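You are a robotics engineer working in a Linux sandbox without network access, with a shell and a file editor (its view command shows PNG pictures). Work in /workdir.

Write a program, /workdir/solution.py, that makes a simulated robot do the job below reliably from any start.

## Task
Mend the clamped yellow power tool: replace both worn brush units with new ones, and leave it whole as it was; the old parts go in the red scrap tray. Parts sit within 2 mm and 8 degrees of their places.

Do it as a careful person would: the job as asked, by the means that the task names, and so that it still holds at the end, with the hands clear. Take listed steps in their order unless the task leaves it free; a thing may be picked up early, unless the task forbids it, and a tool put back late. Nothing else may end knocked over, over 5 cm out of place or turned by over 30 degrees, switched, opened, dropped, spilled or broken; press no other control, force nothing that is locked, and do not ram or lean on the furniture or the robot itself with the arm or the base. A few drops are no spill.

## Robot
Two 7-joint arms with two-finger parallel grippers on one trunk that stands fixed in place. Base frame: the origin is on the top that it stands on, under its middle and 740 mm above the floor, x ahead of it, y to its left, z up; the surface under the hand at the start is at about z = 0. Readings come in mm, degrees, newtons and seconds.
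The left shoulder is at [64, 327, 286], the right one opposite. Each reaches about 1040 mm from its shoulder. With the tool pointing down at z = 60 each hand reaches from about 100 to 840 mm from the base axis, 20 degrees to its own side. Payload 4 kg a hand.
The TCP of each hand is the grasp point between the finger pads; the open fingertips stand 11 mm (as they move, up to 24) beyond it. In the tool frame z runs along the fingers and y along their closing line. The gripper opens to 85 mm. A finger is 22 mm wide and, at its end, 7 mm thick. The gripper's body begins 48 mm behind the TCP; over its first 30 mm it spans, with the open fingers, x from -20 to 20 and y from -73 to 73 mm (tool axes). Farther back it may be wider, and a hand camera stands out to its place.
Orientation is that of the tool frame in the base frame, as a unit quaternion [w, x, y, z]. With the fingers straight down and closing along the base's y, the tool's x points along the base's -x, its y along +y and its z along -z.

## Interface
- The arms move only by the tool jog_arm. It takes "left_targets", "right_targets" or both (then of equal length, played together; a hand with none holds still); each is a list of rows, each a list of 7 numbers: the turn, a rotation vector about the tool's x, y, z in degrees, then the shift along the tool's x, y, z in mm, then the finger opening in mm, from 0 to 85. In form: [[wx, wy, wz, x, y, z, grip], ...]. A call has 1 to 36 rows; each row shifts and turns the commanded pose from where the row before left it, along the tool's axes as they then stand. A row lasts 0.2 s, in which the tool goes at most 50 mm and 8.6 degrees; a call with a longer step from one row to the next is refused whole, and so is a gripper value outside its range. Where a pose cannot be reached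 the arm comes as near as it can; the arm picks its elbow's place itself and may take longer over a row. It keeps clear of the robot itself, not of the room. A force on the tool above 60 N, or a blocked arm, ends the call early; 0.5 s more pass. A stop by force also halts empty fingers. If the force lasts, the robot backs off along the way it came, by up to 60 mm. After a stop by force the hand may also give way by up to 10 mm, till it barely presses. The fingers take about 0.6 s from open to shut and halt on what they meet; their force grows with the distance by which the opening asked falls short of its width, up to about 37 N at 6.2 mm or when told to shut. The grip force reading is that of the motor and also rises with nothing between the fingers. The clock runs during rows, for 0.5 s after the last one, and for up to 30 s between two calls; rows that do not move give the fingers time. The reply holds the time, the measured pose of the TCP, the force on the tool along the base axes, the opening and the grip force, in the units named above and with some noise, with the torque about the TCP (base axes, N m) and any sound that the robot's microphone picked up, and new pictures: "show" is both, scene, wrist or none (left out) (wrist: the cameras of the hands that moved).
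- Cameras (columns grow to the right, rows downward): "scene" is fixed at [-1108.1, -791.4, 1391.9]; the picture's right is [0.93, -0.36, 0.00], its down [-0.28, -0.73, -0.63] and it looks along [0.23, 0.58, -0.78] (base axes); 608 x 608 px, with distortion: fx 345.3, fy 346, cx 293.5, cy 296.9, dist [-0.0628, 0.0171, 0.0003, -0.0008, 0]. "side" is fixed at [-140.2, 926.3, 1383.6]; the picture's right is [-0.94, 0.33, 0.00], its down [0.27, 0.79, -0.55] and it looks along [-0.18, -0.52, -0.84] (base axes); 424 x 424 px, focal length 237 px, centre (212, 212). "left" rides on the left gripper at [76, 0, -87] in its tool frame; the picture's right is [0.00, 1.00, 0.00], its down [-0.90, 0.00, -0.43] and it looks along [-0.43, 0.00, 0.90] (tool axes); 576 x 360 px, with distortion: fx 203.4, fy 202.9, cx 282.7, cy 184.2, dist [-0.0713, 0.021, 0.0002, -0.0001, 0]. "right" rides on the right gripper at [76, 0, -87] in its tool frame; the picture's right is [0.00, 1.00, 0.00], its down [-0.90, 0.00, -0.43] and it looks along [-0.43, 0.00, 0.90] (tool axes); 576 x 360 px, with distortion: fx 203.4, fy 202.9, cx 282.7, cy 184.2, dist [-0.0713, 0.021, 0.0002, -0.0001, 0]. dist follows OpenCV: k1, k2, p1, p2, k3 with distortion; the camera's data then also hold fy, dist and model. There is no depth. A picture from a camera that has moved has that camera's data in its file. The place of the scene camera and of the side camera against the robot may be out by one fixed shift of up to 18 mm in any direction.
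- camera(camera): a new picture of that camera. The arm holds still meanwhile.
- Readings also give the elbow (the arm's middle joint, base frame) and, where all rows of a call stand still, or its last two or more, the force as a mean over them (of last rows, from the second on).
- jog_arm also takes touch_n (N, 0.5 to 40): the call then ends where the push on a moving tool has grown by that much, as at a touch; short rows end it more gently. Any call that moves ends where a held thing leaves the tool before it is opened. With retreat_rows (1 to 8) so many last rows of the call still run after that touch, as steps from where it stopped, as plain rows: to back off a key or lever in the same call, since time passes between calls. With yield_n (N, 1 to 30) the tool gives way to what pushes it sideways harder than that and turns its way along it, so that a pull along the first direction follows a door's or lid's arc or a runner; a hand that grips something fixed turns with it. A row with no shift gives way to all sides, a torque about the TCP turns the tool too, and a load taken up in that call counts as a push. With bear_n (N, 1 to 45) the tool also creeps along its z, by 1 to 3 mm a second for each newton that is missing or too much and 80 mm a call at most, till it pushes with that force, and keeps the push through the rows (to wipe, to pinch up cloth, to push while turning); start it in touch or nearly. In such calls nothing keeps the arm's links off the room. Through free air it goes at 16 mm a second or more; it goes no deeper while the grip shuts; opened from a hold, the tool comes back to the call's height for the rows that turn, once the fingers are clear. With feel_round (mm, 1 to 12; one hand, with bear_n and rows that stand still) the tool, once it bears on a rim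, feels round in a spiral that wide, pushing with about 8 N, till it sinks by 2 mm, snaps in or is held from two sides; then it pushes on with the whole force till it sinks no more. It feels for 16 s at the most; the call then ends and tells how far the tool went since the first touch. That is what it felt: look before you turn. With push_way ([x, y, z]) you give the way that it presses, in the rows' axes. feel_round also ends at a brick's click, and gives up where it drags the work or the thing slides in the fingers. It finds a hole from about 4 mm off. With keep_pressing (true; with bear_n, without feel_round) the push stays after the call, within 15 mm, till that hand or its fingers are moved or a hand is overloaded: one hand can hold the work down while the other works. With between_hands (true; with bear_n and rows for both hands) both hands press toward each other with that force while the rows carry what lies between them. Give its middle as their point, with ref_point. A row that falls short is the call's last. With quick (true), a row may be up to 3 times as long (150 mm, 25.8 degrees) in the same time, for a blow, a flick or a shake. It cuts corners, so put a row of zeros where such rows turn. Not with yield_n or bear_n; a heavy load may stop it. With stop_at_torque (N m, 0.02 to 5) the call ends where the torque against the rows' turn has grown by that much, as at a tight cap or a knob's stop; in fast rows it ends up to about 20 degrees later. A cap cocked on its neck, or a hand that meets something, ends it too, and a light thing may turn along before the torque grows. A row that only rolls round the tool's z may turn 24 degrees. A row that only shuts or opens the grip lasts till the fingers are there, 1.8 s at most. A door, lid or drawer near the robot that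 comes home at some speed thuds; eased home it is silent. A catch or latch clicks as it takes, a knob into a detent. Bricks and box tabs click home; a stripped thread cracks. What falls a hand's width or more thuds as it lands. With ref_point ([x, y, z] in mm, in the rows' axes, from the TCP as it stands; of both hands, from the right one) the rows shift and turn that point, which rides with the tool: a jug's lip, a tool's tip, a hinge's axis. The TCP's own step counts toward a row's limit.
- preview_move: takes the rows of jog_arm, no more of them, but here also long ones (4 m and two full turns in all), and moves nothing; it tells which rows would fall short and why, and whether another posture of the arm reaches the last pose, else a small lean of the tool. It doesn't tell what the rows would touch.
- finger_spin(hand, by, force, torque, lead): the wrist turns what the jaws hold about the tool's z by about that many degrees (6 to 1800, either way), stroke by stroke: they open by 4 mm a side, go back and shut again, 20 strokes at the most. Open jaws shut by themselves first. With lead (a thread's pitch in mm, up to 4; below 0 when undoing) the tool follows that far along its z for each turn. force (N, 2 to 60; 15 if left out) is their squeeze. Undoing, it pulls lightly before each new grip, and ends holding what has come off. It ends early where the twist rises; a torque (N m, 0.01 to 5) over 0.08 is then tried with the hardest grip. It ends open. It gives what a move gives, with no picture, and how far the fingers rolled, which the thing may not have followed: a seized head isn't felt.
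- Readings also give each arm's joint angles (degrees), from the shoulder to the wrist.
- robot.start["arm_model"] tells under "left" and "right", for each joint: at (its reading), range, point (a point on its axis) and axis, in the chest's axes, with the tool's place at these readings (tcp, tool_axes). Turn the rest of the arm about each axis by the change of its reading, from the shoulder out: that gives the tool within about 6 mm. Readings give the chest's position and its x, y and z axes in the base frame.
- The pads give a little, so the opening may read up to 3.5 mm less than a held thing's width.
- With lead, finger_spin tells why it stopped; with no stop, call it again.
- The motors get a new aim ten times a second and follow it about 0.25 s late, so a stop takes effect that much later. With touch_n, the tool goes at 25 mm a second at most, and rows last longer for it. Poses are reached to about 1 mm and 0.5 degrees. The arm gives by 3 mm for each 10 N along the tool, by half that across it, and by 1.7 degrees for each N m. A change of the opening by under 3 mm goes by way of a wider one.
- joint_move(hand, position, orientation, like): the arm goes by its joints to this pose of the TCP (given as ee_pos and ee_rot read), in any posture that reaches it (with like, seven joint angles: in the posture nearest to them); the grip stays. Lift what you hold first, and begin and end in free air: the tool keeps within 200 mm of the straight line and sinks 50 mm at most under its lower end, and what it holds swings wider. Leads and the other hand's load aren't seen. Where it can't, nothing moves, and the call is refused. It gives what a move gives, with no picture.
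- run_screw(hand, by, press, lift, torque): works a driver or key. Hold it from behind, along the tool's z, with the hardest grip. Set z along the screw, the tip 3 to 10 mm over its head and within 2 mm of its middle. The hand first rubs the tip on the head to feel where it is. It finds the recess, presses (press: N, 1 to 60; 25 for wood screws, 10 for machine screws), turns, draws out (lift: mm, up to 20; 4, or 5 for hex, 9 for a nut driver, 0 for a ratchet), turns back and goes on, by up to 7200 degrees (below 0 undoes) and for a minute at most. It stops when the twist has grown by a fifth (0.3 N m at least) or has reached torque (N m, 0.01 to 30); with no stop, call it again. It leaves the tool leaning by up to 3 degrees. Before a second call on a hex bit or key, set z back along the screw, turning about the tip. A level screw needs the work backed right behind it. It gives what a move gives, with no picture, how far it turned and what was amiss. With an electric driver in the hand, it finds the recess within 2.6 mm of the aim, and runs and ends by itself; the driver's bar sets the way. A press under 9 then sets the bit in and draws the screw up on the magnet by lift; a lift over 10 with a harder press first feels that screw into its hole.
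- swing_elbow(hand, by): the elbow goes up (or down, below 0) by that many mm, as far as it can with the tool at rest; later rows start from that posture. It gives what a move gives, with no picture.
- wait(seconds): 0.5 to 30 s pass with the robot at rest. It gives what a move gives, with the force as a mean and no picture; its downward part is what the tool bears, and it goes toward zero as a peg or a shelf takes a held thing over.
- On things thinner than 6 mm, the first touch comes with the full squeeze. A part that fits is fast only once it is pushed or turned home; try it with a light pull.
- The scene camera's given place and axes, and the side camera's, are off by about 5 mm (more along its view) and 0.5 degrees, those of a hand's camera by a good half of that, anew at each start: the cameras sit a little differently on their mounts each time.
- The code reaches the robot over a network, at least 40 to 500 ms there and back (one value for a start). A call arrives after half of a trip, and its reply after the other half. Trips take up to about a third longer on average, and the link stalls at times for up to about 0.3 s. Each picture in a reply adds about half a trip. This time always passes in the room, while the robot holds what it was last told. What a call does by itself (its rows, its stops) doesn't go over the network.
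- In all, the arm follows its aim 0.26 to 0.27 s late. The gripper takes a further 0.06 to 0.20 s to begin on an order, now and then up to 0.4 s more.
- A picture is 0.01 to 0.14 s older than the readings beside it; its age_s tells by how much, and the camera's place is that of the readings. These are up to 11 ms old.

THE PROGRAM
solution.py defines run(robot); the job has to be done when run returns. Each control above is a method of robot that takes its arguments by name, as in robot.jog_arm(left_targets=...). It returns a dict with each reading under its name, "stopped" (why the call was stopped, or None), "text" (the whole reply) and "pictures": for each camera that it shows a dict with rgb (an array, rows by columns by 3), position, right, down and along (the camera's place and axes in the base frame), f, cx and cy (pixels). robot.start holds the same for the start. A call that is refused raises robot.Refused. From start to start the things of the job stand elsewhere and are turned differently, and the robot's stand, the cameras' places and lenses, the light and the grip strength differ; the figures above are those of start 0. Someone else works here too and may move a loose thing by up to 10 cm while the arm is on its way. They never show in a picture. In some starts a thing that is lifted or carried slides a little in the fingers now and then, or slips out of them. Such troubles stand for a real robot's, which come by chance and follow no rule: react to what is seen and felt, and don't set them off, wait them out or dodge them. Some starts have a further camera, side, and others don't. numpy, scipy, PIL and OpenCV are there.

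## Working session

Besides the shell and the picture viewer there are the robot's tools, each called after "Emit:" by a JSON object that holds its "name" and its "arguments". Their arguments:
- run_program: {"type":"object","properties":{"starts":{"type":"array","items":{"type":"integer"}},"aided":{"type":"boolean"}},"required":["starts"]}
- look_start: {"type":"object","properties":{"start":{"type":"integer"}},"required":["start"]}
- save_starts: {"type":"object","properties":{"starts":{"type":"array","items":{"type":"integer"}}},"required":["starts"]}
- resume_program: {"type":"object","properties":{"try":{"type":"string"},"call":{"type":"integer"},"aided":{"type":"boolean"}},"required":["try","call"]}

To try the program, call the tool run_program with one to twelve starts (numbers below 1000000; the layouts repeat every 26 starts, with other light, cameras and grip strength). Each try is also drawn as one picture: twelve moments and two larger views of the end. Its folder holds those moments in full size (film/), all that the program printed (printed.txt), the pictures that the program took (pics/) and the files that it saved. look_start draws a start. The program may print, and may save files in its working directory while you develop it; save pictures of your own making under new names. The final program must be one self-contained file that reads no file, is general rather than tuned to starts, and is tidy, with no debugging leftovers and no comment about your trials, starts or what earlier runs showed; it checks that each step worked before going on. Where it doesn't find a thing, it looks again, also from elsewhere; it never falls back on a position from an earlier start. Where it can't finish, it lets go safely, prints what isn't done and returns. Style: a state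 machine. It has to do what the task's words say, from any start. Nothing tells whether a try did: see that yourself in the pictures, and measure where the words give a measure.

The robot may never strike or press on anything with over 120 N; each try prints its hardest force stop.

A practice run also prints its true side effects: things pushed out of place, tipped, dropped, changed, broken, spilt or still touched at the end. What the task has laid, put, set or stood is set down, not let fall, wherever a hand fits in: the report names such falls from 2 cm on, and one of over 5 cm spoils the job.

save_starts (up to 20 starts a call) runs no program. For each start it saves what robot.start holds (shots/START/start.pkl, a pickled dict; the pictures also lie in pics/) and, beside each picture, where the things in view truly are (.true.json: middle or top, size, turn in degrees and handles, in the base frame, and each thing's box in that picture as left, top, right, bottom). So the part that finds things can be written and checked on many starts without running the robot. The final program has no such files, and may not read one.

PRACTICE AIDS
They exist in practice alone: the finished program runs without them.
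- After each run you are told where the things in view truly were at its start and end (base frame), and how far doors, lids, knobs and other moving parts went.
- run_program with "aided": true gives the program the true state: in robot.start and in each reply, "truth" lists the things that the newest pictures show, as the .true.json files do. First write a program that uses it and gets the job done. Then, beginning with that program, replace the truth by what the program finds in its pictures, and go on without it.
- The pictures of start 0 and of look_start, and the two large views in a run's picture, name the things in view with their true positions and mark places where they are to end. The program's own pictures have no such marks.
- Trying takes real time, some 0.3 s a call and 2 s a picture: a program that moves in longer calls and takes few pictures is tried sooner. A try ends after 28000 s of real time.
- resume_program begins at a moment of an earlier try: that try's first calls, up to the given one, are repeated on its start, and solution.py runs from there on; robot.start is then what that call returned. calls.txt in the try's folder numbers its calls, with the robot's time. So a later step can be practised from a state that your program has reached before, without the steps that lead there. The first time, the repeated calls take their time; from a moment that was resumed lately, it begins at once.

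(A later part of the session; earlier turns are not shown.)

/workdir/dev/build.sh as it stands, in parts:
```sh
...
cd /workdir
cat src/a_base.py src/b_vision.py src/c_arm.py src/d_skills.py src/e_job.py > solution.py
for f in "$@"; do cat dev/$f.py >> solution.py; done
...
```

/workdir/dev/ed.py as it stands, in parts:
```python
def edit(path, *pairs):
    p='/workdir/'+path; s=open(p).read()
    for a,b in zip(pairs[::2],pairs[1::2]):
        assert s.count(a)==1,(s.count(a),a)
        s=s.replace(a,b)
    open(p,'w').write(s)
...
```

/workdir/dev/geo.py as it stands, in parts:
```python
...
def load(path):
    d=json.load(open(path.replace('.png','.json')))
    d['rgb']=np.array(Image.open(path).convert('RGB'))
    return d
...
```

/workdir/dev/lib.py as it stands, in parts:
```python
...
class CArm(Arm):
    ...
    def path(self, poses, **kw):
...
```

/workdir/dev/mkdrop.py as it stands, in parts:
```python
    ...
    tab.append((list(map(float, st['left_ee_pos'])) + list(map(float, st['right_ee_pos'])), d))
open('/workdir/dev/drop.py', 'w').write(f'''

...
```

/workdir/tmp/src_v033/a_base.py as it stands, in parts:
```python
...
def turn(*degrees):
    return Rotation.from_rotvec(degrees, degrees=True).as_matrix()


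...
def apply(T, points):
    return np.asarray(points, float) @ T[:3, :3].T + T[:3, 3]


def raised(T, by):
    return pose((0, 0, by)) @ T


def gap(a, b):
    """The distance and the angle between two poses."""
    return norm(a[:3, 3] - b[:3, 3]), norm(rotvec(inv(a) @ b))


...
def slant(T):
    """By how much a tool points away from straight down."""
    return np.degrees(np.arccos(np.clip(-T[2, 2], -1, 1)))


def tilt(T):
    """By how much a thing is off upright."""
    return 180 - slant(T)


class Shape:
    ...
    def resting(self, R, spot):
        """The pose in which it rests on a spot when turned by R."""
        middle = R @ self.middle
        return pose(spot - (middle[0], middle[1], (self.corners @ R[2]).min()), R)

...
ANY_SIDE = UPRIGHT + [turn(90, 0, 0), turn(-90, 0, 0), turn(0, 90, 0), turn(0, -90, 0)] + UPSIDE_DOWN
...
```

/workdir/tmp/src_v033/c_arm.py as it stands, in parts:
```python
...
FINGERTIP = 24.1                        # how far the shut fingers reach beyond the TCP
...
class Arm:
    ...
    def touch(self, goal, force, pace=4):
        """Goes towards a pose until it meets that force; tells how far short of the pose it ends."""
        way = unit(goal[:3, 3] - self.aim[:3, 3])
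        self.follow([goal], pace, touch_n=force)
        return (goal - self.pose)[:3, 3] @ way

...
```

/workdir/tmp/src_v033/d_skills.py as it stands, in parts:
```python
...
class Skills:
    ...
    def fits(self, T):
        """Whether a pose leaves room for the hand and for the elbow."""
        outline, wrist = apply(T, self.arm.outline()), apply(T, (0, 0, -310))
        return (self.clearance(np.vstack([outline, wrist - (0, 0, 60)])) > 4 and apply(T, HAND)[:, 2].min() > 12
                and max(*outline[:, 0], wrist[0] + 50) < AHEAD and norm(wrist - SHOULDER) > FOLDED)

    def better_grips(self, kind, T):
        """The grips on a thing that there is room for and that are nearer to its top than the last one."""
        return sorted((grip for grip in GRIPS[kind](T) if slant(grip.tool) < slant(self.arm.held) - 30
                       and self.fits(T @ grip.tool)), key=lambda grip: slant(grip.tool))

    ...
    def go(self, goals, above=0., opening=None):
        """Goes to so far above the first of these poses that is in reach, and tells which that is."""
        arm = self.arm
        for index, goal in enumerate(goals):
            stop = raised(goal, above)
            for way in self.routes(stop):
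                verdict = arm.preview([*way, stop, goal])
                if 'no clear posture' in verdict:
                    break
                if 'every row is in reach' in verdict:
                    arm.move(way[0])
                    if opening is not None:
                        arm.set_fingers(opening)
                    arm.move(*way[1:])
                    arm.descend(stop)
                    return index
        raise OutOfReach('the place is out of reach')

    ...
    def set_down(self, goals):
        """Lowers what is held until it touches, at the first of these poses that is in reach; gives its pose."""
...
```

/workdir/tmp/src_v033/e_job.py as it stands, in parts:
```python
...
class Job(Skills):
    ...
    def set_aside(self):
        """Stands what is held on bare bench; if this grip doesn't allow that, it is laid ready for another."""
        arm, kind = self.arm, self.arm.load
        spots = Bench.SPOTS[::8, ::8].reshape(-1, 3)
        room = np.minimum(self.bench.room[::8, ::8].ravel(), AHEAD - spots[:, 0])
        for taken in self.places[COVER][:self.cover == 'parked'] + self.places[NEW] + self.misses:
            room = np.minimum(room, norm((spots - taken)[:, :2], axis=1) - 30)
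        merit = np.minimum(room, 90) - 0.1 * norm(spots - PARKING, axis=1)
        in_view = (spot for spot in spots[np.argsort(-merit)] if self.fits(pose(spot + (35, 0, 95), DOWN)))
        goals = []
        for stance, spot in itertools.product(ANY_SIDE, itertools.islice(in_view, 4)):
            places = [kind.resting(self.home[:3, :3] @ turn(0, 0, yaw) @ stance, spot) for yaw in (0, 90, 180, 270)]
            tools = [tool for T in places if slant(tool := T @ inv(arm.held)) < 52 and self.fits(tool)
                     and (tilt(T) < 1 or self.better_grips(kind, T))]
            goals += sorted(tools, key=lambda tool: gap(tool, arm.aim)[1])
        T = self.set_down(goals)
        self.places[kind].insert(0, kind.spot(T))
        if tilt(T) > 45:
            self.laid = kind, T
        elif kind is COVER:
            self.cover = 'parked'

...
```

Emit:
{"name": "resume_program", "arguments": {"try": "035_start77003", "call": 47, "aided": true}}

```text
start 77003: the program ran to its end; ended at 88 s after 1 calls; force stops 0; side effects: tail cover is still touched; picture: runs/037_start77003/film.png
truly, at the start (base frame, mm): tail cover middle [151.0, 5.0, 68.0], turned -90.0 degrees; scrap tray top [31.0, -210.0, 4.0], turned -93.0 degrees; grinder leaflet middle [368.0, 242.0, 133.0], turned -90.0 degrees; loose mains plug middle [427.0, -160.0, 12.0], turned -90.0 degrees; black mains lead middle [377.0, -194.0, 8.0]
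truly, at the end (base frame, mm): tail cover middle [318.0, -326.0, 29.0], turned -180.0 degrees; scrap tray top [31.0, -210.0, 4.0], turned -93.0 degrees; battery cell middle [224.0, -428.0, 14.0], turned 0.0 degrees; black mains lead middle [377.0, -194.0, 8.0]; battery cell middle [224.0, -467.0, 14.0], turned 0.0 degrees; loose mains plug middle [427.0, -160.0, 12.0], turned -90.0 degrees; battery cell middle [224.0, -506.0, 14.0], turned 180.0 degrees; battery cell middle [138.0, -428.0, 14.0], turned 180.0 degrees; cell rack middle [181.0, -505.0, 4.0], turned -90.0 degrees; battery cell middle [138.0, -467.0, 14.0], turned 180.0 degrees; battery cell middle [224.0, -545.0, 14.0], turned 0.0 degrees; battery cell middle [138.0, -506.0, 14.0], turned 0.0 degrees; battery cell middle [224.0, -584.0, 14.0], turned 0.0 degrees; battery cell middle [138.0, -545.0, 14.0], turned 0.0 degrees; red scrap tray middle [31.0, -210.0, 11.0], turned -93.0 degrees; battery cell middle [138.0, -584.0, 14.0], turned 180.0 degrees
{'time': 88.0, 'right_ee_pos': [319.0, -324.9, 44.8], 'right_ee_rot': [0.004, 1.0, 0.0, -0.006], 'right_opening': 57.5, 'right_grasp_force': 29.1, 'right_force': [0.0, -0.2, -0.1], 'stopped': None}
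[('tail cover', [318.0, -326.0, 29.0], -180.0, 5)]
taken
```

Emit:
{"name": "resume_program", "arguments": {"try": "035_start77003", "call": 48, "aided": true}}

```text
start 77003: the program ran to its end; ended at 90 s after 1 calls; force stops 0; side effects: tail cover is still touched; picture: runs/038_start77003/film.png
truly, at the start (base frame, mm): tail cover middle [151.0, 5.0, 68.0], turned -90.0 degrees; scrap tray top [31.0, -210.0, 4.0], turned -93.0 degrees; grinder leaflet middle [368.0, 242.0, 133.0], turned -90.0 degrees; loose mains plug middle [427.0, -160.0, 12.0], turned -90.0 degrees; black mains lead middle [377.0, -194.0, 8.0]
truly, at the end (base frame, mm): tail cover middle [317.0, -326.0, 15.0], turned -180.0 degrees; scrap tray top [31.0, -210.0, 4.0], turned -93.0 degrees; battery cell middle [224.0, -428.0, 14.0], turned 0.0 degrees; black mains lead middle [377.0, -194.0, 8.0]; battery cell middle [224.0, -467.0, 14.0], turned 0.0 degrees; loose mains plug middle [427.0, -160.0, 12.0], turned -90.0 degrees; battery cell middle [224.0, -506.0, 14.0], turned 180.0 degrees; battery cell middle [138.0, -428.0, 14.0], turned 180.0 degrees; cell rack middle [181.0, -505.0, 4.0], turned -90.0 degrees; battery cell middle [138.0, -467.0, 14.0], turned 180.0 degrees; battery cell middle [224.0, -545.0, 14.0], turned 0.0 degrees; battery cell middle [138.0, -506.0, 14.0], turned 0.0 degrees; battery cell middle [224.0, -584.0, 14.0], turned 0.0 degrees; battery cell middle [138.0, -545.0, 14.0], turned 0.0 degrees; red scrap tray middle [31.0, -210.0, 11.0], turned -93.0 degrees; battery cell middle [138.0, -584.0, 14.0], turned 180.0 degrees
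{'time': 89.8, 'right_ee_pos': [318.3, -325.6, 31.3], 'right_ee_rot': [0.005, 1.0, 0.0, -0.006], 'right_opening': 57.5, 'right_grasp_force': 29.1, 'right_force': [-0.2, -0.5, 0.2], 'stopped': "stopped in row 6 (right hand): the force on the tool changed by as much as was asked; the commanded pose now lies on the row's line, as far along as the tool got"}
[('tail cover', [317.0, -326.0, 15.0], -180.0, 5)]
taken
```

```bash
cd /workdir; grep -n -A14 "== set_aside" runs/036_start77003/log.txt | head -30 | cut -c1-230; ls runs/037_start77003/pics runs/038_start77003/pics | tail -30; ls -la runs/035_start77003
```

```text
50:== set_aside cover=astray ['worn', 'worn'] scrapped=0 real 156 new [[27,201],[21,157]] scra[[25,-210]]
51-   #45 t80 n4  [150.7   5.1 127.4] yaw 90.2 z[-0. -0. -1.] f [0.7, -0.2, -0.6] open 58.0 28.2  
52-   #46 t83 n15  [ 317.  -324.7  128.7] yaw 90.3 z[ 0.01 -0.02 -1.  ] f [-0.3, -0.1, -0.1] open 58.0 28.8  
53-   #47 t88 n19 {'touch_n': 8} [ 317.6 -324.8   45.1] yaw 90.3 z[ 0.01 -0.02 -1.  ] f [0.1, -0.5, 0.2] open 58.0 28.9  
54-   #48 t90 n16 {'touch_n': 3} [ 318.8 -325.4   23.3] yaw 90.3 z[ 0.01 -0.02 -1.  ] f [0.5, 0.6, -1.1] open 58.0 28.9 stopped in row 9 (right hand): the force 
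55-   #49 t92 n3  [ 318.8 -325.4   23.2] yaw 90.3 z[ 0.01 -0.02 -1.  ] f [0.3, -0.3, 0.8] open 74.1 0.1  
56-   #50 t94 n6  [ 317.6 -324.3   53.7] yaw 90.3 z[ 0.01 -0.02 -1.  ] f [0.4, 0.2, -0.1] open 74.1 0.0  
57-== check_pockets cover=parked ['worn', 'worn'] scrapped=0 real 184 tail[[318,-324]] new [[27,201],[21,157]] scra[[25,-210]]
58-   #52 t96 n8  [ 318.1 -325.1  151.5] yaw 90.3 z[ 0.01 -0.02 -1.  ] f [1.0, 0.4, -0.6] open 74.1 0.1  
59-   #53 t99 n14  [151.8 -29.3 151.1] yaw 89.8 z[ 0. -0. -1.] f [0.0, -1.1, 0.5] open 74.1 0.0  
60-   look 10 | tail [319.0, -326.0, 12.0] y-90.0 t0 | worn [168.0, 17.0, 59.0] y-90.0 t0 | worn [134.0, 17.0, 59.0] y90.0 t0 | red  [31.0, -210.0, 11.0] y-93.0 t0
61-      content worn
62-      content worn
63-== pull_unit cover=parked ['worn', 'worn'] scrapped=0 real 194 tail[[318,-324]] new [[27,201],[21,157]] scra[[25,-210]]
64-   #56 t101 n3  [151.9 -29.4 151.2] yaw 89.8 z[ 0.  0. -1.] f [0.0, -0.5, -0.7] open 29.6 0.0  
runs/037_start77003/pics:
060_right.json
060_right.png

runs/038_start77003/pics:
063_right.json
063_right.png
total 1192
drwxr-xr-x   4 agent agent    4096 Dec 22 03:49 .
drwxr-xr-x 143 agent agent    4096 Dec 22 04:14 ..
-rw-r--r--   1 agent agent    1860 Jan  1  1970 calls.txt
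drwxr-xr-x   2 agent agent    4096 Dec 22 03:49 film
-rw-r--r--   1 agent agent 1133386 Jan  1  1970 film.png
drwxr-xr-x   2 agent agent    4096 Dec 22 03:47 pics
-rw-r--r--   1 agent agent     722 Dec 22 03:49 printed.txt
-rw-r--r--   1 agent agent   59224 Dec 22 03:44 solution.py
```

```bash
cd /workdir; python3 - <<'EOF'
import cv2, numpy as np
a=cv2.imread('runs/035_start77003/pics/050_right.png'); b=cv2.imread('runs/037_start77003/pics/060_right.png'); c=cv2.imread('runs/038_start77003/pics/063_right.png')
cv2.imwrite('tmp/slid.png',np.hstack([cv2.resize(i[100:340,170:400],None,fx=2,fy=2,interpolation=cv2.INTER_CUBIC) for i in (a,b,c)]))
EOF
ls -la --time-style=full-iso runs/036_start*/printed.txt runs/035_start*/printed.txt | awk '{print $7,$9}'; tail -2 runs/036_start77003/log.txt | cut -c1-200; grep "== end" runs/036*/log.txt | cut -c1-150; cat dev/drop.py | head -40
```

```text
03:52:38.797777874 runs/035_start123457/printed.txt
03:53:19.918400934 runs/035_start208339/printed.txt
03:52:54.098030574 runs/035_start31417/printed.txt
03:52:37.375485329 runs/035_start344712/printed.txt
03:52:02.345775286 runs/035_start415926/printed.txt
03:53:38.144384472 runs/035_start52846/printed.txt
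03:52:40.934465083 runs/035_start530021/printed.txt
03:52:41.405133699 runs/035_start661984/printed.txt
03:53:29.139001767 runs/035_start702548/printed.txt
03:49:04.570480438 runs/035_start77003/printed.txt
03:52:50.108485782 runs/035_start888123/printed.txt
03:54:20.072385437 runs/035_start90211/printed.txt
04:06:43.950337226 runs/036_start1044/printed.txt
04:06:48.242462626 runs/036_start52846/printed.txt
04:06:46.326963645 runs/036_start77003/printed.txt
04:07:36.789362796 runs/036_start90211/printed.txt
   #219 t364 n16  [229.3  20.2 330.3] yaw -179.9 z[-0.  0. -1.] f [0.5, 0.5, 0.0] open 0.0 23.8  
   #220 t366 n3  [229.2  20.1 330.3] yaw -179.9 z[-0.  0. -1.] f [0.0, 0.1, 0.3] open 84.9 0.0  
runs/036_start1044/log.txt:== end cover=shut ['new', 'new'] scrapped=2 real 586 tail[[151,6]] scra[[32,-211]]
runs/036_start52846/log.txt:== end cover=shut ['new', 'new'] scrapped=2 real 595 tail[[151,6]] new [[384,-44]] scra[[30,-212]]
runs/036_start77003/log.txt:== end cover=shut ['new', 'new'] scrapped=2 real 594 tail[[151,6]] scra[[31,-210]]
runs/036_start90211/log.txt:== end cover=shut ['new', 'new'] scrapped=2 real 642 tail[[151,6]] scra[[33,-211]]


_DROPS = [([401.0, 367.1, 334.4, 375.3, 26.6, 267.5], [('set_aside', 'y<-50')]), ([473.0, 539.1, 310.7, 376.1, -11.9, 355.4], [('close_cover', 'y>-70')]), ([443.7, 442.7, 390.5, 374.2, 40.2, 267.7], [('seat_unit', 'y<60')]), ([413.6, 352.8, 363.1, 374.2, -39.4, 380.0], [('close_cover', 'y>-200')])]
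def _setup(job):
    st = job.arm.robot.start; key = vec(*st['left_ee_pos'], *st['right_ee_pos'])
    best = min(_DROPS, key=lambda d: norm(key - d[0]))
    _S['job'] = job; _S['drops'] = list(best[1]) if norm(key - best[0]) < 3 else []; _p('drops', _S['drops'])
def _meddle(proxy, k):
    arm = _S['job'].arm; rows = k['right_targets']
    if arm.load and _S['drops'] and _S['drops'][0][0] == _S['state']:
        test = _S['drops'][0][1]; T = arm.aim
        for i, r in enumerate(rows):
            T = T @ pose(r[3:6], turn(*r[:3])); x, y, z = T[:3, 3]
            if eval(test):
                _S['drops'].pop(0); _p('   DROP at', T[:3, 3].round()); g = rows[0][6]
                wide = min(85, arm.opening + 9); z6 = [0] * 6
                more = [r[:6] + [wide] for r in rows[i:i + 1]]
                return dict(right_targets=(rows[:i] + more + [z6 + [wide]] * 3 + [z6 + [g]] * 5)[:36])
    return k
```

View /workdir/tmp/slid.png

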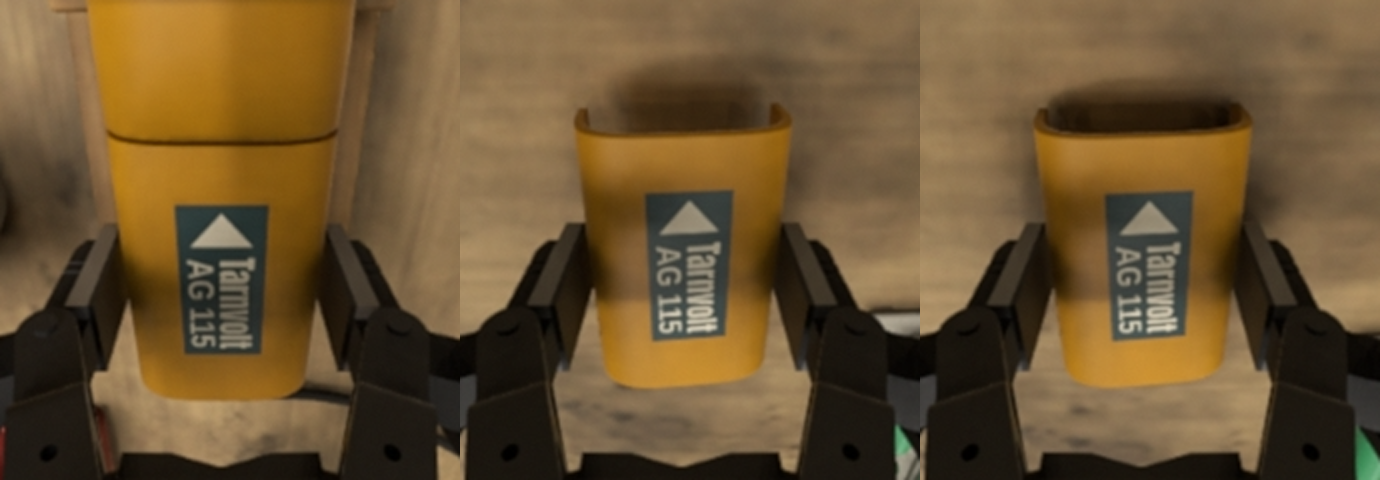

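```bash
cd /workdir; python3 - <<'EOF'
import sys; sys.path.insert(0,'/workdir/dev')
from ed import *
edit('src/d_skills.py',
'''        arm = self.arm
        goal = goals[self.go(goals, 22)]
        if not 1.5 < arm.touch(raised(goal, -22), 3, pace=3) < 32:
''',
'''        arm = self.arm
        slide = min(FINGERTIP - apply(arm.held, arm.load.corners)[:, 2].min(), 22)      # the most that it can hang low
        goal = goals[self.go(goals, slide + 14)]
        if not 1.5 < arm.touch(raised(goal, -22), 3, pace=3) < 25 + slide:
''')
edit('src/e_job.py',
'''        """Stands what is held on bare bench; if this grip doesn't allow that, it is laid ready for another."""
        arm, kind = self.arm, self.arm.load
''',
'''        """Stands what is held on bare bench; if this grip doesn't allow that, it is laid ready for another."""
        def tools(spot, stance):
            places = [kind.resting(self.home[:3, :3] @ turn(0, 0, yaw) @ stance, spot) for yaw in (0, 90, 180, 270)]
            return sorted((tool for T in places if slant(tool := T @ inv(arm.held)) < 52 and self.fits(tool)
                           and (tilt(T) < 1 or self.better_grips(kind, T))), key=lambda tool: gap(tool, arm.aim)[1])

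        arm, kind = self.arm, self.arm.load
''',
'''        goals = []
        for stance, spot in itertools.product(ANY_SIDE, itertools.islice(in_view, 4)):
            places = [kind.resting(self.home[:3, :3] @ turn(0, 0, yaw) @ stance, spot) for yaw in (0, 90, 180, 270)]
            tools = [tool for T in places if slant(tool := T @ inv(arm.held)) < 52 and self.fits(tool)
                     and (tilt(T) < 1 or self.better_grips(kind, T))]
            goals += sorted(tools, key=lambda tool: gap(tool, arm.aim)[1])
        T = self.set_down(goals)
''',
'''        usable = filter(any, ([tools(spot, stance) for stance in ANY_SIDE] for spot in itertools.islice(in_view, 40)))
        T = self.set_down([tool for by_spot in zip(*itertools.islice(usable, 4)) for some in by_spot for tool in some])
''')
EOF
dev/build.sh trace; awk 'length>120' src/*.py
```

```text
1277 solution.py
```

Emit:
{"name": "resume_program", "arguments": {"try": "035_start77003", "call": 1, "aided": false}}

```text
start 77003: the program crashed; ended at 0 s after 0 calls; force stops 0; side effects: none; picture: runs/039_start77003/film.png
truly, at the start (base frame, mm): tail cover middle [151.0, 5.0, 68.0], turned -90.0 degrees; scrap tray top [31.0, -210.0, 4.0], turned -93.0 degrees; grinder leaflet middle [368.0, 242.0, 133.0], turned -90.0 degrees; loose mains plug middle [427.0, -160.0, 12.0], turned -90.0 degrees; black mains lead middle [377.0, -194.0, 8.0]
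truly, at the end (base frame, mm): tail cover middle [151.0, 5.0, 68.0], turned -90.0 degrees; scrap tray top [31.0, -210.0, 4.0], turned -93.0 degrees; grinder leaflet middle [368.0, 242.0, 133.0], turned -90.0 degrees; loose mains plug middle [427.0, -160.0, 12.0], turned -90.0 degrees; black mains lead middle [377.0, -194.0, 8.0]
Traceback (most recent call last):
  File "solution.py", line 1261, in run
    proxy = _Proxy(robot); job = proxy.job = Job(proxy); t0 = _time.time()
                                             ~~~^^^^^^^
  File "solution.py", line 921, in __init__
    super().__init__(robot)
    ~~~~~~~~~~~~~~~~^^^^^^^
  File "solution.py", line 687, in __init__
    self.arm = Arm(robot)
               ~~~^^^^^^^
  File "solution.py", line 494, in __init__
    picture = robot.start['pictures']['right']
              ~~~~~~~~~~~~~~~~~~~~~~~^^^^^^^^^
KeyError: 'right'
```

Emit:
{"name": "resume_program", "arguments": {"try": "035_start77003", "call": 4, "aided": true}}

```text
start 77003: the program ran to its end; ended at 376 s after 222 calls; force stops 0; side effects: none; picture: runs/040_start77003/film.png
truly, at the start (base frame, mm): tail cover middle [151.0, 5.0, 68.0], turned -90.0 degrees; scrap tray top [31.0, -210.0, 4.0], turned -93.0 degrees; grinder leaflet middle [368.0, 242.0, 133.0], turned -90.0 degrees; loose mains plug middle [427.0, -160.0, 12.0], turned -90.0 degrees; black mains lead middle [377.0, -194.0, 8.0]
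truly, at the end (base frame, mm): tail cover middle [151.0, 5.0, 68.0], turned -90.0 degrees; worn brush unit middle [53.0, -219.0, 17.0], turned -92.0 degrees; worn brush unit middle [25.0, -218.0, 17.0], turned 95.0 degrees; scrap tray top [31.0, -210.0, 4.0], turned -93.0 degrees; grinder leaflet middle [368.0, 242.0, 133.0], turned -90.0 degrees; black mains lead middle [377.0, -194.0, 8.0]; loose mains plug middle [427.0, -160.0, 12.0], turned -90.0 degrees; spares tray middle [26.0, 178.0, 4.0], turned -93.0 degrees; red scrap tray middle [31.0, -210.0, 11.0], turned -93.0 degrees
Done: both brush units are new, the worn ones are in the scrap tray and the cover is shut.
```

```bash
cd /workdir; d=$(ls -d runs/*_start77003 | tail -1); echo $d; grep -v -E "scan|changes" $d/log.txt | sed -n '40,400p' | grep -E "^==|#|fit|proud" | cut -c1-200 | awk '/== set_aside|== close_cover|== seat_unit|== scrap_unit/{p=1} /== check|== fetch|== pull|== press/{p=0} p'
```

```text
runs/040_start77003
== set_aside cover=astray ['worn', 'worn'] scrapped=0 real 76 new [[27,201],[21,158]] scra[[33,-212]]
   #43 t79 n4  [150.6   5.5 127.2] yaw 89.8 z[-0. -0. -1.] f [-0.1, 0.1, 0.1] open 57.6 28.5  
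   #44 t83 n16  [ 317.4 -323.7  126.9] yaw 0.1 z[-0.01 -0.02 -1.  ] f [-0.5, 0.2, -0.9] open 56.4 28.6  
   #45 t86 n16 {'touch_n': 8} [ 316.9 -323.    57.2] yaw 0.1 z[-0.02 -0.02 -1.  ] f [0.0, -0.9, -0.1] open 56.4 28.9  
   #46 t89 n20 {'touch_n': 3} [ 317.4 -323.9   31.9] yaw 0.1 z[-0.01 -0.02 -1.  ] f [-0.3, -0.2, 1.1] open 56.4 29.4 stopped in row 10 (right hand): the forc 
   #47 t90 n3  [ 317.2 -323.9   31.9] yaw 0.1 z[-0.02 -0.01 -1.  ] f [0.4, 0.5, 0.4] open 72.9 0.0  
   #48 t92 n6  [ 317.8 -323.1   61.6] yaw 0.1 z[-0.02 -0.01 -1.  ] f [-1.3, 0.5, 0.5] open 72.9 0.1  
== scrap_unit cover=parked ['empty', 'worn'] scrapped=0 real 108 tail[[318,-324]] new [[27,201],[21,158]] scra[[33,-212]]
   #62 t114 n6  [173.3  16.4 146.9] yaw 179.8 z[ 0.  0. -1.] f [-0.1, 0.6, -0.6] open 15.9 28.8  
   #63 t117 n12  [  41.1 -183.6  146.2] yaw -177.7 z[ 0.26 -0.26 -0.93] f [-0.4, 0.5, -0.5] open 15.9 28.3  
   #64 t120 n11 {'touch_n': 8} [  42.2 -185.1   97.1] yaw -177.8 z[ 0.26 -0.26 -0.93] f [0.2, 0.6, -1.1] open 15.9 28.6  
   #67 t122 n4  [  44.4 -201.5   97.1] yaw -176.9 z[ 0.31 -0.31 -0.9 ] f [-0.2, -0.4, 0.2] open 15.9 28.7  
   #68 t124 n8 {'touch_n': 8} [  44.5 -203.    67.8] yaw -176.9 z[ 0.31 -0.31 -0.9 ] f [0.0, 0.0, -0.1] open 15.9 28.1  
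   #69 t127 n15 {'touch_n': 3} [  43.5 -203.    46.7] yaw -176.9 z[ 0.31 -0.31 -0.9 ] f [-0.3, 0.6, 1.0] open 15.9 28.3 stopped in row 9 (right hand): the force 
   #70 t128 n3  [  43.6 -203.    46.6] yaw -176.9 z[ 0.31 -0.31 -0.9 ] f [0.1, -0.8, 1.1] open 32.1 0.0  
   #71 t130 n6  [  35.1 -193.8   74. ] yaw -176.9 z[ 0.31 -0.31 -0.9 ] f [0.6, 0.7, 0.5] open 32.1 0.1  
== scrap_unit cover=parked ['empty', 'empty'] scrapped=1 real 164 tail[[318,-324]] new [[27,201],[21,158]] scra[[33,-212]]
   #89 t155 n6  [129.8  16.5 146.3] yaw 179.8 z[-0. -0. -1.] f [-0.2, 0.1, -0.3] open 16.1 29.2  
   #90 t158 n11  [  41.3 -185.2  145.6] yaw -177.9 z[ 0.27 -0.26 -0.93] f [-0.4, -0.3, -0.1] open 16.1 29.2  
   #91 t161 n11 {'touch_n': 8} [  41.7 -185.2   96.7] yaw -178.0 z[ 0.26 -0.26 -0.93] f [-1.0, -0.2, -0.4] open 16.1 28.8  
   #94 t163 n6  [   5.4 -202.4   96.9] yaw -177.0 z[ 0.31 -0.31 -0.9 ] f [-0.5, -0.2, -0.6] open 16.1 28.2  
   #95 t165 n8 {'touch_n': 8} [   6.9 -202.7   65.7] yaw -177.1 z[ 0.31 -0.31 -0.9 ] f [-0.4, 0.2, 0.2] open 16.1 28.9  
   #96 t167 n16 {'touch_n': 3} [   5.5 -201.8   48.7] yaw -177.2 z[ 0.31 -0.31 -0.9 ] f [0.2, 0.8, 2.2] open 16.1 29.0 stopped in row 8 (right hand): the force 
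   #97 t169 n3  [   5.5 -201.8   48.6] yaw -177.2 z[ 0.31 -0.31 -0.9 ] f [0.7, -0.2, 0.1] open 32.1 0.0  
   #98 t170 n6  [  -3.9 -192.7   75.2] yaw -177.1 z[ 0.31 -0.31 -0.9 ] f [0.1, -0.3, 0.1] open 32.1 0.1  
== seat_unit cover=parked ['empty', 'empty'] scrapped=2 real 232 tail[[318,-324]] new [[23,154]] scra[[33,-212]]
   #124 t209 n8  [ 29.8 199.8 170.6] yaw -178.9 z[ 0.  0. -1.] f [0.1, 0.4, -0.2] open 16.0 28.9  
   #125 t212 n12  [172.7  16.8 170.1] yaw -179.8 z[-0.  0. -1.] f [0.3, -0.3, -0.5] open 16.0 28.8  
   #126 t215 n12 {'touch_n': 8} [172.2  16.2 119.2] yaw 179.9 z[ 0.  0. -1.] f [0.1, -0.3, -0.7] open 16.0 28.8  
      fit 1v [169.5  16.3 104. ] yaw 179.9 z[-0.   -0.03  1.  ] q 0.90 moved [ 0.  -0.   0.5]
   #128 t217 n5  [172.6  16.9 101.2] yaw 180.0 z[ 0.  0. -1.] f [-0.5, 0.1, -0.7] open 16.0 28.9  
   #129 t218 n10 {'touch_n': 6} [171.6  16.9  97.3] yaw 179.9 z[ 0.  0. -1.] f [-0.8, -0.2, -0.7] open 16.0 28.7 stopped in row 5 (right hand): the force 
   #130 t219 n2  [172.2  15.8  99.4] yaw 179.9 z[ 0.  0. -1.] f [0.8, -0.1, -0.5] open 16.0 29.1  
   #131 t228 n4 {'bear_n': 10, 'feel_round': 4} [170.7  16.   88.6] yaw 179.9 z[ 0.02  0.02 -1.  ] f [0.7, 0.7, 1.0] open 16.0 28.8 stopped in row 4 (right hand): it sank a 
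   #132 t230 n6 {'touch_n': 10} [170.4  16.   88.6] yaw 179.9 z[ 0.02  0.02 -1.  ] f [0.3, 0.4, 1.1] open 16.0 28.4 stopped in row 6 (right hand): the force 
   #133 t231 n3  [170.4  15.6  88.4] yaw 179.9 z[ 0.02  0.02 -1.  ] f [0.5, -0.2, 0.3] open 28.1 0.1  
   #134 t233 n4  [171.   15.7 104.4] yaw 179.9 z[ 0.02  0.02 -1.  ] f [0.1, -0.8, 0.7] open 28.1 0.1  
== seat_unit cover=parked ['new', 'empty'] scrapped=2 real 338 tail[[318,-324]] scra[[33,-212]]
   #162 t277 n7  [ 26.1 157.2 145.4] yaw 173.0 z[-0. -0. -1.] f [-0.2, 1.1, 0.1] open 16.0 26.6  
   #163 t282 n26  [130.5  17.5 146. ] yaw -0.2 z[ 0. -0. -1.] f [-0.7, 0.2, -0.6] open 16.0 25.6  
   #164 t284 n7 {'touch_n': 8} [129.9  17.5 119. ] yaw -0.2 z[ 0. -0. -1.] f [-0.6, 0.1, -0.1] open 16.0 26.1  
      fit 1v [131.8  17.5 103.5] yaw -0.2 z[-0. -0.  1.] q 0.81 moved [-0.   0.   0.1]
   #166 t286 n5  [129.7  18.2 102.4] yaw -0.2 z[ 0. -0. -1.] f [0.4, 0.4, 0.2] open 16.0 26.1  
   #167 t289 n10 {'touch_n': 6} [130.3  17.1  87.8] yaw -0.2 z[ 0. -0. -1.] f [0.8, -0.2, 1.7] open 16.0 26.9 stopped in row 10 (right hand): the forc 
   #168 t291 n6 {'touch_n': 10} [130.5  17.2  87.7] yaw -0.2 z[ 0. -0. -1.] f [0.3, 0.0, 1.1] open 16.0 27.0 stopped in row 6 (right hand): the force 
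   #169 t292 n3  [130.7  17.5  87.8] yaw -0.2 z[ 0. -0. -1.] f [0.2, 0.3, -0.5] open 28.1 0.1  
   #170 t294 n4  [131.   17.4 102.2] yaw -0.2 z[ 0. -0. -1.] f [0.1, -0.3, -0.3] open 28.1 0.0  
== close_cover cover=astray ['new', 'new'] scrapped=2 real 423 scra[[33,-212]]
   #199 t340 n7  [ 317.6 -327.6  128.8] yaw -0.2 z[ 0. -0. -1.] f [-0.6, -0.1, -0.3] open 57.5 28.7  
   #200 t344 n16  [150.8   2.5 128.6] yaw 89.2 z[-0.02  0.02 -1.  ] f [0.1, 0.0, -0.6] open 57.5 29.1  
   #201 t345 n3 {'touch_n': 8} [151.6   0.7 120.1] yaw 89.7 z[-0.02  0.02 -1.  ] f [0.3, 0.2, -0.4] open 57.5 29.1  
      fit 1v [152.2   1.2 121. ] yaw 89.2 z[ 0.07 -0.03  1.  ] q 0.91 moved [ 0.5 -0.6 -3. ]
   #203 t347 n4  [150.9   3.7 109.6] yaw 89.8 z[ 0.03  0.01 -1.  ] f [0.2, 0.0, -0.4] open 57.5 28.5  
   #204 t349 n7 {'touch_n': 5} [150.9   5.7  90.5] yaw 90.0 z[ 0.03  0.01 -1.  ] f [0.1, -0.3, -0.2] open 57.5 29.0  
   #205 t351 n11 {'touch_n': 15} [150.3   5.4  82.7] yaw 90.0 z[ 0.03  0.   -1.  ] f [0.9, 0.9, -0.2] open 57.5 28.7 stopped in row 11 (right hand): the forc heard: snap
   #206 t353 n3  [150.3   5.5  82.7] yaw 90.0 z[ 0.03  0.   -1.  ] f [0.5, 0.2, 0.3] open 74.8 0.1  
   #207 t354 n6  [149.6   5.5 117.8] yaw 90.0 z[ 0.03  0.   -1.  ] f [0.1, -0.1, 0.1] open 74.8 0.1  
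```

Emit:
{"name": "run_program", "arguments": {"starts": [40013,51234,62345,73456,84567,95678,106789,117890,128901,139012,150123,161234], "aided": false}}

```text
start 40013: the program ran to its end; ended at 396 s after 221 calls; force stops 0; side effects: none; picture: runs/041_start40013/film.png
truly, at the start (base frame, mm): new brush unit middle [15.0, 106.0, 17.0], turned -68.0 degrees; new brush unit middle [-2.0, 147.0, 17.0], turned -60.0 degrees; tail cover middle [151.0, 5.0, 68.0], turned -90.0 degrees; scrap tray top [31.0, -210.0, 4.0], turned -93.0 degrees; grinder leaflet middle [428.0, 117.0, 133.0], turned -104.0 degrees; loose mains plug middle [427.0, -160.0, 12.0], turned -90.0 degrees; black mains lead middle [377.0, -194.0, 8.0]
truly, at the end (base frame, mm): tail cover middle [151.0, 5.0, 68.0], turned -90.0 degrees; worn brush unit middle [51.0, -215.0, 17.0], turned -93.0 degrees; worn brush unit middle [21.0, -217.0, 17.0], turned 82.0 degrees; scrap tray top [31.0, -210.0, 4.0], turned -93.0 degrees; grinder leaflet middle [428.0, 117.0, 133.0], turned -104.0 degrees; spares tray middle [8.0, 127.0, 4.0], turned -64.0 degrees; black mains lead middle [377.0, -194.0, 8.0]; loose mains plug middle [427.0, -160.0, 12.0], turned -90.0 degrees; red scrap tray middle [31.0, -210.0, 11.0], turned -93.0 degrees
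Done: both brush units are new, the worn ones are in the scrap tray and the cover is shut.

start 51234: the program ran to its end; ended at 369 s after 223 calls; force stops 0; side effects: none; picture: runs/041_start51234/film.png
truly, at the start (base frame, mm): tail cover middle [151.0, 5.0, 68.0], turned -90.0 degrees; scrap tray top [31.0, -210.0, 4.0], turned -93.0 degrees; grinder leaflet middle [468.0, 214.0, 133.0], turned -95.0 degrees; loose mains plug middle [427.0, -160.0, 12.0], turned -90.0 degrees; black mains lead middle [377.0, -194.0, 8.0]; stator middle [208.0, 645.0, 33.0], turned -90.0 degrees; motor leaflet middle [435.0, 830.0, 133.0], turned -90.0 degrees; fan cowl middle [96.0, 525.0, 21.0], turned -90.0 degrees
truly, at the end (base frame, mm): tail cover middle [151.0, 5.0, 68.0], turned -90.0 degrees; worn brush unit middle [51.0, -214.0, 17.0], turned -93.0 degrees; worn brush unit middle [20.0, -214.0, 17.0], turned 89.0 degrees; scrap tray top [31.0, -210.0, 4.0], turned -93.0 degrees; grinder leaflet middle [468.0, 214.0, 133.0], turned -95.0 degrees; stator middle [208.0, 645.0, 33.0], turned -90.0 degrees; black mains lead middle [377.0, -194.0, 8.0]; loose mains plug middle [427.0, -160.0, 12.0], turned -90.0 degrees; spares tray middle [12.0, 197.0, 4.0], turned -115.0 degrees; motor leaflet middle [435.0, 830.0, 133.0], turned -90.0 degrees; fan cowl middle [96.0, 525.0, 21.0], turned -90.0 degrees; red scrap tray middle [31.0, -210.0, 11.0], turned -93.0 degrees
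Done: both brush units are new, the worn ones are in the scrap tray and the cover is shut.

start 62345: the program ran to its end; ended at 386 s after 224 calls; force stops 0; side effects: none; picture: runs/041_start62345/film.png
truly, at the start (base frame, mm): tail cover middle [151.0, 5.0, 68.0], turned -90.0 degrees; scrap tray top [31.0, -210.0, 4.0], turned -93.0 degrees; grinder leaflet middle [387.0, 235.0, 133.0], turned -76.0 degrees; loose mains plug middle [427.0, -160.0, 12.0], turned -90.0 degrees; black mains lead middle [377.0, -194.0, 8.0]; fan cowl middle [96.0, 525.0, 21.0], turned -90.0 degrees; stator middle [208.0, 645.0, 33.0], turned -90.0 degrees
truly, at the end (base frame, mm): tail cover middle [151.0, 5.0, 68.0], turned -90.0 degrees; worn brush unit middle [50.0, -216.0, 17.0], turned -92.0 degrees; worn brush unit middle [18.0, -216.0, 17.0], turned 88.0 degrees; scrap tray top [31.0, -210.0, 4.0], turned -93.0 degrees; grinder leaflet middle [387.0, 235.0, 133.0], turned -76.0 degrees; black mains lead middle [377.0, -194.0, 8.0]; loose mains plug middle [427.0, -160.0, 12.0], turned -90.0 degrees; spares tray middle [13.0, 166.0, 4.0], turned -74.0 degrees; fan cowl middle [96.0, 525.0, 21.0], turned -90.0 degrees; stator middle [208.0, 645.0, 33.0], turned -90.0 degrees; red scrap tray middle [31.0, -210.0, 11.0], turned -93.0 degrees
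Done: both brush units are new, the worn ones are in the scrap tray and the cover is shut.

start 73456: the program ran to its end; ended at 388 s after 222 calls; force stops 0; side effects: none; picture: runs/041_start73456/film.png
truly, at the start (base frame, mm): tail cover middle [151.0, 5.0, 68.0], turned -90.0 degrees; scrap tray top [31.0, -210.0, 4.0], turned -93.0 degrees; grinder leaflet middle [367.0, 96.0, 133.0], turned -90.0 degrees; loose mains plug middle [428.0, -160.0, 12.0], turned -90.0 degrees; black mains lead middle [377.0, -194.0, 8.0]; stator middle [208.0, 646.0, 33.0], turned -90.0 degrees; fan cowl middle [96.0, 525.0, 21.0], turned -90.0 degrees
truly, at the end (base frame, mm): tail cover middle [151.0, 5.0, 68.0], turned -90.0 degrees; worn brush unit middle [51.0, -217.0, 17.0], turned -93.0 degrees; worn brush unit middle [18.0, -217.0, 17.0], turned 89.0 degrees; scrap tray top [31.0, -210.0, 4.0], turned -93.0 degrees; grinder leaflet middle [367.0, 96.0, 133.0], turned -90.0 degrees; spares tray middle [21.0, 137.0, 4.0], turned -66.0 degrees; black mains lead middle [377.0, -194.0, 8.0]; loose mains plug middle [428.0, -160.0, 12.0], turned -90.0 degrees; stator middle [208.0, 646.0, 33.0], turned -90.0 degrees; fan cowl middle [96.0, 525.0, 21.0], turned -90.0 degrees; red scrap tray middle [31.0, -210.0, 11.0], turned -93.0 degrees
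Done: both brush units are new, the worn ones are in the scrap tray and the cover is shut.

start 84567: the program ran to its end; ended at 798 s after 488 calls; force stops 0; side effects: none; picture: runs/041_start84567/film.png
truly, at the start (base frame, mm): tail cover middle [151.0, 5.0, 68.0], turned -90.0 degrees; scrap tray top [31.0, -210.0, 4.0], turned -93.0 degrees; grinder leaflet middle [346.0, 200.0, 133.0], turned -77.0 degrees; loose mains plug middle [427.0, -160.0, 12.0], turned -90.0 degrees; black mains lead middle [377.0, -194.0, 8.0]
truly, at the end (base frame, mm): new brush unit middle [168.0, 17.0, 59.0], turned -90.0 degrees; tail cover middle [317.0, -323.0, 12.0], turned 180.0 degrees; worn brush unit middle [53.0, -214.0, 17.0], turned -92.0 degrees; worn brush unit middle [22.0, -214.0, 17.0], turned 89.0 degrees; scrap tray top [31.0, -210.0, 4.0], turned -93.0 degrees; grinder leaflet middle [346.0, 200.0, 133.0], turned -77.0 degrees; spares tray middle [4.0, 127.0, 4.0], turned -77.0 degrees; black mains lead middle [377.0, -194.0, 8.0]; loose mains plug middle [427.0, -160.0, 12.0], turned -90.0 degrees; red scrap tray middle [31.0, -210.0, 11.0], turned -93.0 degrees
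set_aside: the tail cover has left the fingers
seat_unit: the new brush unit has left the fingers
fetch_unit: no new brush unit is to be seen
fetch_unit: no new brush unit is to be seen
fetch_unit: no new brush unit is to be seen
Not done: 1 new unit(s) not seated; the cover is not shut

start 95678: the program ran to its end; ended at 435 s after 222 calls; force stops 0; side effects: none; picture: runs/041_start95678/film.png
truly, at the start (base frame, mm): tail cover middle [151.0, 5.0, 68.0], turned -90.0 degrees; scrap tray top [31.0, -210.0, 4.0], turned -93.0 degrees; grinder leaflet middle [400.0, 255.0, 133.0], turned -94.0 degrees; loose mains plug middle [427.0, -160.0, 12.0], turned -90.0 degrees; black mains lead middle [377.0, -194.0, 8.0]; stator middle [208.0, 645.0, 33.0], turned -90.0 degrees; fan cowl middle [96.0, 525.0, 21.0], turned -90.0 degrees
truly, at the end (base frame, mm): tail cover middle [151.0, 5.0, 68.0], turned -90.0 degrees; worn brush unit middle [56.0, -216.0, 17.0], turned -91.0 degrees; worn brush unit middle [35.0, -220.0, 11.0], turned 95.0 degrees; scrap tray top [31.0, -210.0, 4.0], turned -93.0 degrees; grinder leaflet middle [400.0, 255.0, 133.0], turned -94.0 degrees; black mains lead middle [377.0, -194.0, 8.0]; loose mains plug middle [427.0, -160.0, 12.0], turned -90.0 degrees; spares tray middle [8.0, 163.0, 4.0], turned -115.0 degrees; stator middle [208.0, 645.0, 33.0], turned -90.0 degrees; red scrap tray middle [31.0, -210.0, 11.0], turned -93.0 degrees; fan cowl middle [96.0, 525.0, 21.0], turned -90.0 degrees
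Done: both brush units are new, the worn ones are in the scrap tray and the cover is shut.

start 106789: the program ran to its end; ended at 418 s after 220 calls; force stops 0; side effects: none; picture: runs/041_start106789/film.png
truly, at the start (base frame, mm): tail cover middle [151.0, 5.0, 68.0], turned -90.0 degrees; scrap tray top [31.0, -210.0, 4.0], turned -93.0 degrees; grinder leaflet middle [401.0, 116.0, 133.0], turned -71.0 degrees; loose mains plug middle [428.0, -160.0, 12.0], turned -90.0 degrees; black mains lead middle [377.0, -194.0, 8.0]
truly, at the end (base frame, mm): tail cover middle [151.0, 5.0, 68.0], turned -90.0 degrees; worn brush unit middle [41.0, -244.0, 17.0], turned -92.0 degrees; worn brush unit middle [19.0, -215.0, 17.0], turned 90.0 degrees; scrap tray top [31.0, -210.0, 4.0], turned -93.0 degrees; grinder leaflet middle [401.0, 116.0, 133.0], turned -71.0 degrees; spares tray middle [6.0, 142.0, 4.0], turned -96.0 degrees; black mains lead middle [377.0, -194.0, 8.0]; loose mains plug middle [428.0, -160.0, 12.0], turned -90.0 degrees; red scrap tray middle [31.0, -210.0, 11.0], turned -93.0 degrees
Done: both brush units are new, the worn ones are in the scrap tray and the cover is shut.

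start 117890: the program ran to its end; ended at 376 s after 223 calls; force stops 0; side effects: none; picture: runs/041_start117890/film.png
truly, at the start (base frame, mm): tail cover middle [151.0, 5.0, 68.0], turned -90.0 degrees; scrap tray top [31.0, -210.0, 4.0], turned -93.0 degrees; grinder leaflet middle [367.0, 96.0, 133.0], turned -90.0 degrees; loose mains plug middle [427.0, -160.0, 12.0], turned -90.0 degrees; black mains lead middle [377.0, -194.0, 8.0]
truly, at the end (base frame, mm): tail cover middle [151.0, 5.0, 68.0], turned -90.0 degrees; worn brush unit middle [52.0, -215.0, 17.0], turned -93.0 degrees; worn brush unit middle [19.0, -214.0, 17.0], turned 92.0 degrees; scrap tray top [31.0, -210.0, 4.0], turned -93.0 degrees; grinder leaflet middle [367.0, 96.0, 133.0], turned -90.0 degrees; spares tray middle [21.0, 137.0, 4.0], turned -66.0 degrees; black mains lead middle [377.0, -194.0, 8.0]; loose mains plug middle [427.0, -160.0, 12.0], turned -90.0 degrees; red scrap tray middle [31.0, -210.0, 11.0], turned -93.0 degrees
Done: both brush units are new, the worn ones are in the scrap tray and the cover is shut.

start 128901: the program ran to its end; ended at 378 s after 227 calls; force stops 0; side effects: none; picture: runs/041_start128901/film.png
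truly, at the start (base frame, mm): tail cover middle [151.0, 5.0, 68.0], turned -90.0 degrees; scrap tray top [31.0, -210.0, 4.0], turned -93.0 degrees; grinder leaflet middle [359.0, 122.0, 133.0], turned -91.0 degrees; loose mains plug middle [428.0, -160.0, 12.0], turned -90.0 degrees; black mains lead middle [377.0, -194.0, 8.0]
truly, at the end (base frame, mm): tail cover middle [151.0, 5.0, 68.0], turned -90.0 degrees; worn brush unit middle [50.0, -215.0, 17.0], turned -93.0 degrees; worn brush unit middle [19.0, -214.0, 17.0], turned 90.0 degrees; scrap tray top [31.0, -210.0, 4.0], turned -93.0 degrees; grinder leaflet middle [359.0, 122.0, 133.0], turned -91.0 degrees; black mains lead middle [377.0, -194.0, 8.0]; loose mains plug middle [428.0, -160.0, 12.0], turned -90.0 degrees; spares tray middle [15.0, 191.0, 4.0], turned -63.0 degrees; red scrap tray middle [31.0, -210.0, 11.0], turned -93.0 degrees
Done: both brush units are new, the worn ones are in the scrap tray and the cover is shut.

start 139012: the program ran to its end; ended at 483 s after 220 calls; force stops 0; side effects: none; picture: runs/041_start139012/film.png
truly, at the start (base frame, mm): tail cover middle [151.0, 5.0, 68.0], turned -90.0 degrees; scrap tray top [31.0, -210.0, 4.0], turned -93.0 degrees; loose mains plug middle [427.0, -160.0, 12.0], turned -90.0 degrees; grinder leaflet middle [492.0, 189.0, 133.0], turned -92.0 degrees; black mains lead middle [377.0, -194.0, 8.0]
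truly, at the end (base frame, mm): tail cover middle [151.0, 5.0, 68.0], turned -90.0 degrees; worn brush unit middle [41.0, -243.0, 17.0], turned -92.0 degrees; scrap tray top [31.0, -210.0, 4.0], turned -93.0 degrees; grinder leaflet middle [492.0, 189.0, 133.0], turned -92.0 degrees; black mains lead middle [377.0, -194.0, 8.0]; loose mains plug middle [427.0, -160.0, 12.0], turned -90.0 degrees; spares tray middle [17.0, 166.0, 4.0], turned -97.0 degrees; red scrap tray middle [31.0, -210.0, 11.0], turned -93.0 degrees
Done: both brush units are new, the worn ones are in the scrap tray and the cover is shut.

start 150123: the program ran to its end; ended at 423 s after 222 calls; force stops 0; side effects: none; picture: runs/041_start150123/film.png
truly, at the start (base frame, mm): tail cover middle [151.0, 5.0, 68.0], turned -90.0 degrees; scrap tray top [31.0, -210.0, 4.0], turned -93.0 degrees; grinder leaflet middle [428.0, 117.0, 133.0], turned -104.0 degrees; loose mains plug middle [427.0, -160.0, 12.0], turned -90.0 degrees; black mains lead middle [377.0, -194.0, 8.0]
truly, at the end (base frame, mm): tail cover middle [151.0, 5.0, 68.0], turned -90.0 degrees; worn brush unit middle [52.0, -218.0, 17.0], turned -93.0 degrees; worn brush unit middle [18.0, -218.0, 17.0], turned 90.0 degrees; scrap tray top [31.0, -210.0, 4.0], turned -93.0 degrees; grinder leaflet middle [428.0, 117.0, 133.0], turned -104.0 degrees; spares tray middle [8.0, 127.0, 4.0], turned -64.0 degrees; black mains lead middle [377.0, -194.0, 8.0]; loose mains plug middle [427.0, -160.0, 12.0], turned -90.0 degrees; red scrap tray middle [31.0, -210.0, 11.0], turned -93.0 degrees
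Done: both brush units are new, the worn ones are in the scrap tray and the cover is shut.

start 161234: the program ran to its end; ended at 397 s after 223 calls; force stops 0; side effects: none; picture: runs/041_start161234/film.png
truly, at the start (base frame, mm): tail cover middle [151.0, 5.0, 68.0], turned -90.0 degrees; scrap tray top [31.0, -210.0, 4.0], turned -93.0 degrees; grinder leaflet middle [434.0, 112.0, 133.0], turned -81.0 degrees; loose mains plug middle [427.0, -160.0, 12.0], turned -90.0 degrees; black mains lead middle [377.0, -194.0, 8.0]; stator middle [208.0, 645.0, 33.0], turned -90.0 degrees; fan cowl middle [96.0, 525.0, 21.0], turned -90.0 degrees
truly, at the end (base frame, mm): tail cover middle [151.0, 5.0, 68.0], turned -90.0 degrees; worn brush unit middle [53.0, -215.0, 17.0], turned -93.0 degrees; worn brush unit middle [23.0, -215.0, 17.0], turned 86.0 degrees; scrap tray top [31.0, -210.0, 4.0], turned -93.0 degrees; grinder leaflet middle [434.0, 112.0, 133.0], turned -81.0 degrees; stator middle [208.0, 645.0, 33.0], turned -90.0 degrees; black mains lead middle [377.0, -194.0, 8.0]; loose mains plug middle [427.0, -160.0, 12.0], turned -90.0 degrees; spares tray middle [12.0, 196.0, 4.0], turned -59.0 degrees; fan cowl middle [96.0, 525.0, 21.0], turned -90.0 degrees; red scrap tray middle [31.0, -210.0, 11.0], turned -93.0 degrees
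Done: both brush units are new, the worn ones are in the scrap tray and the cover is shut.
```

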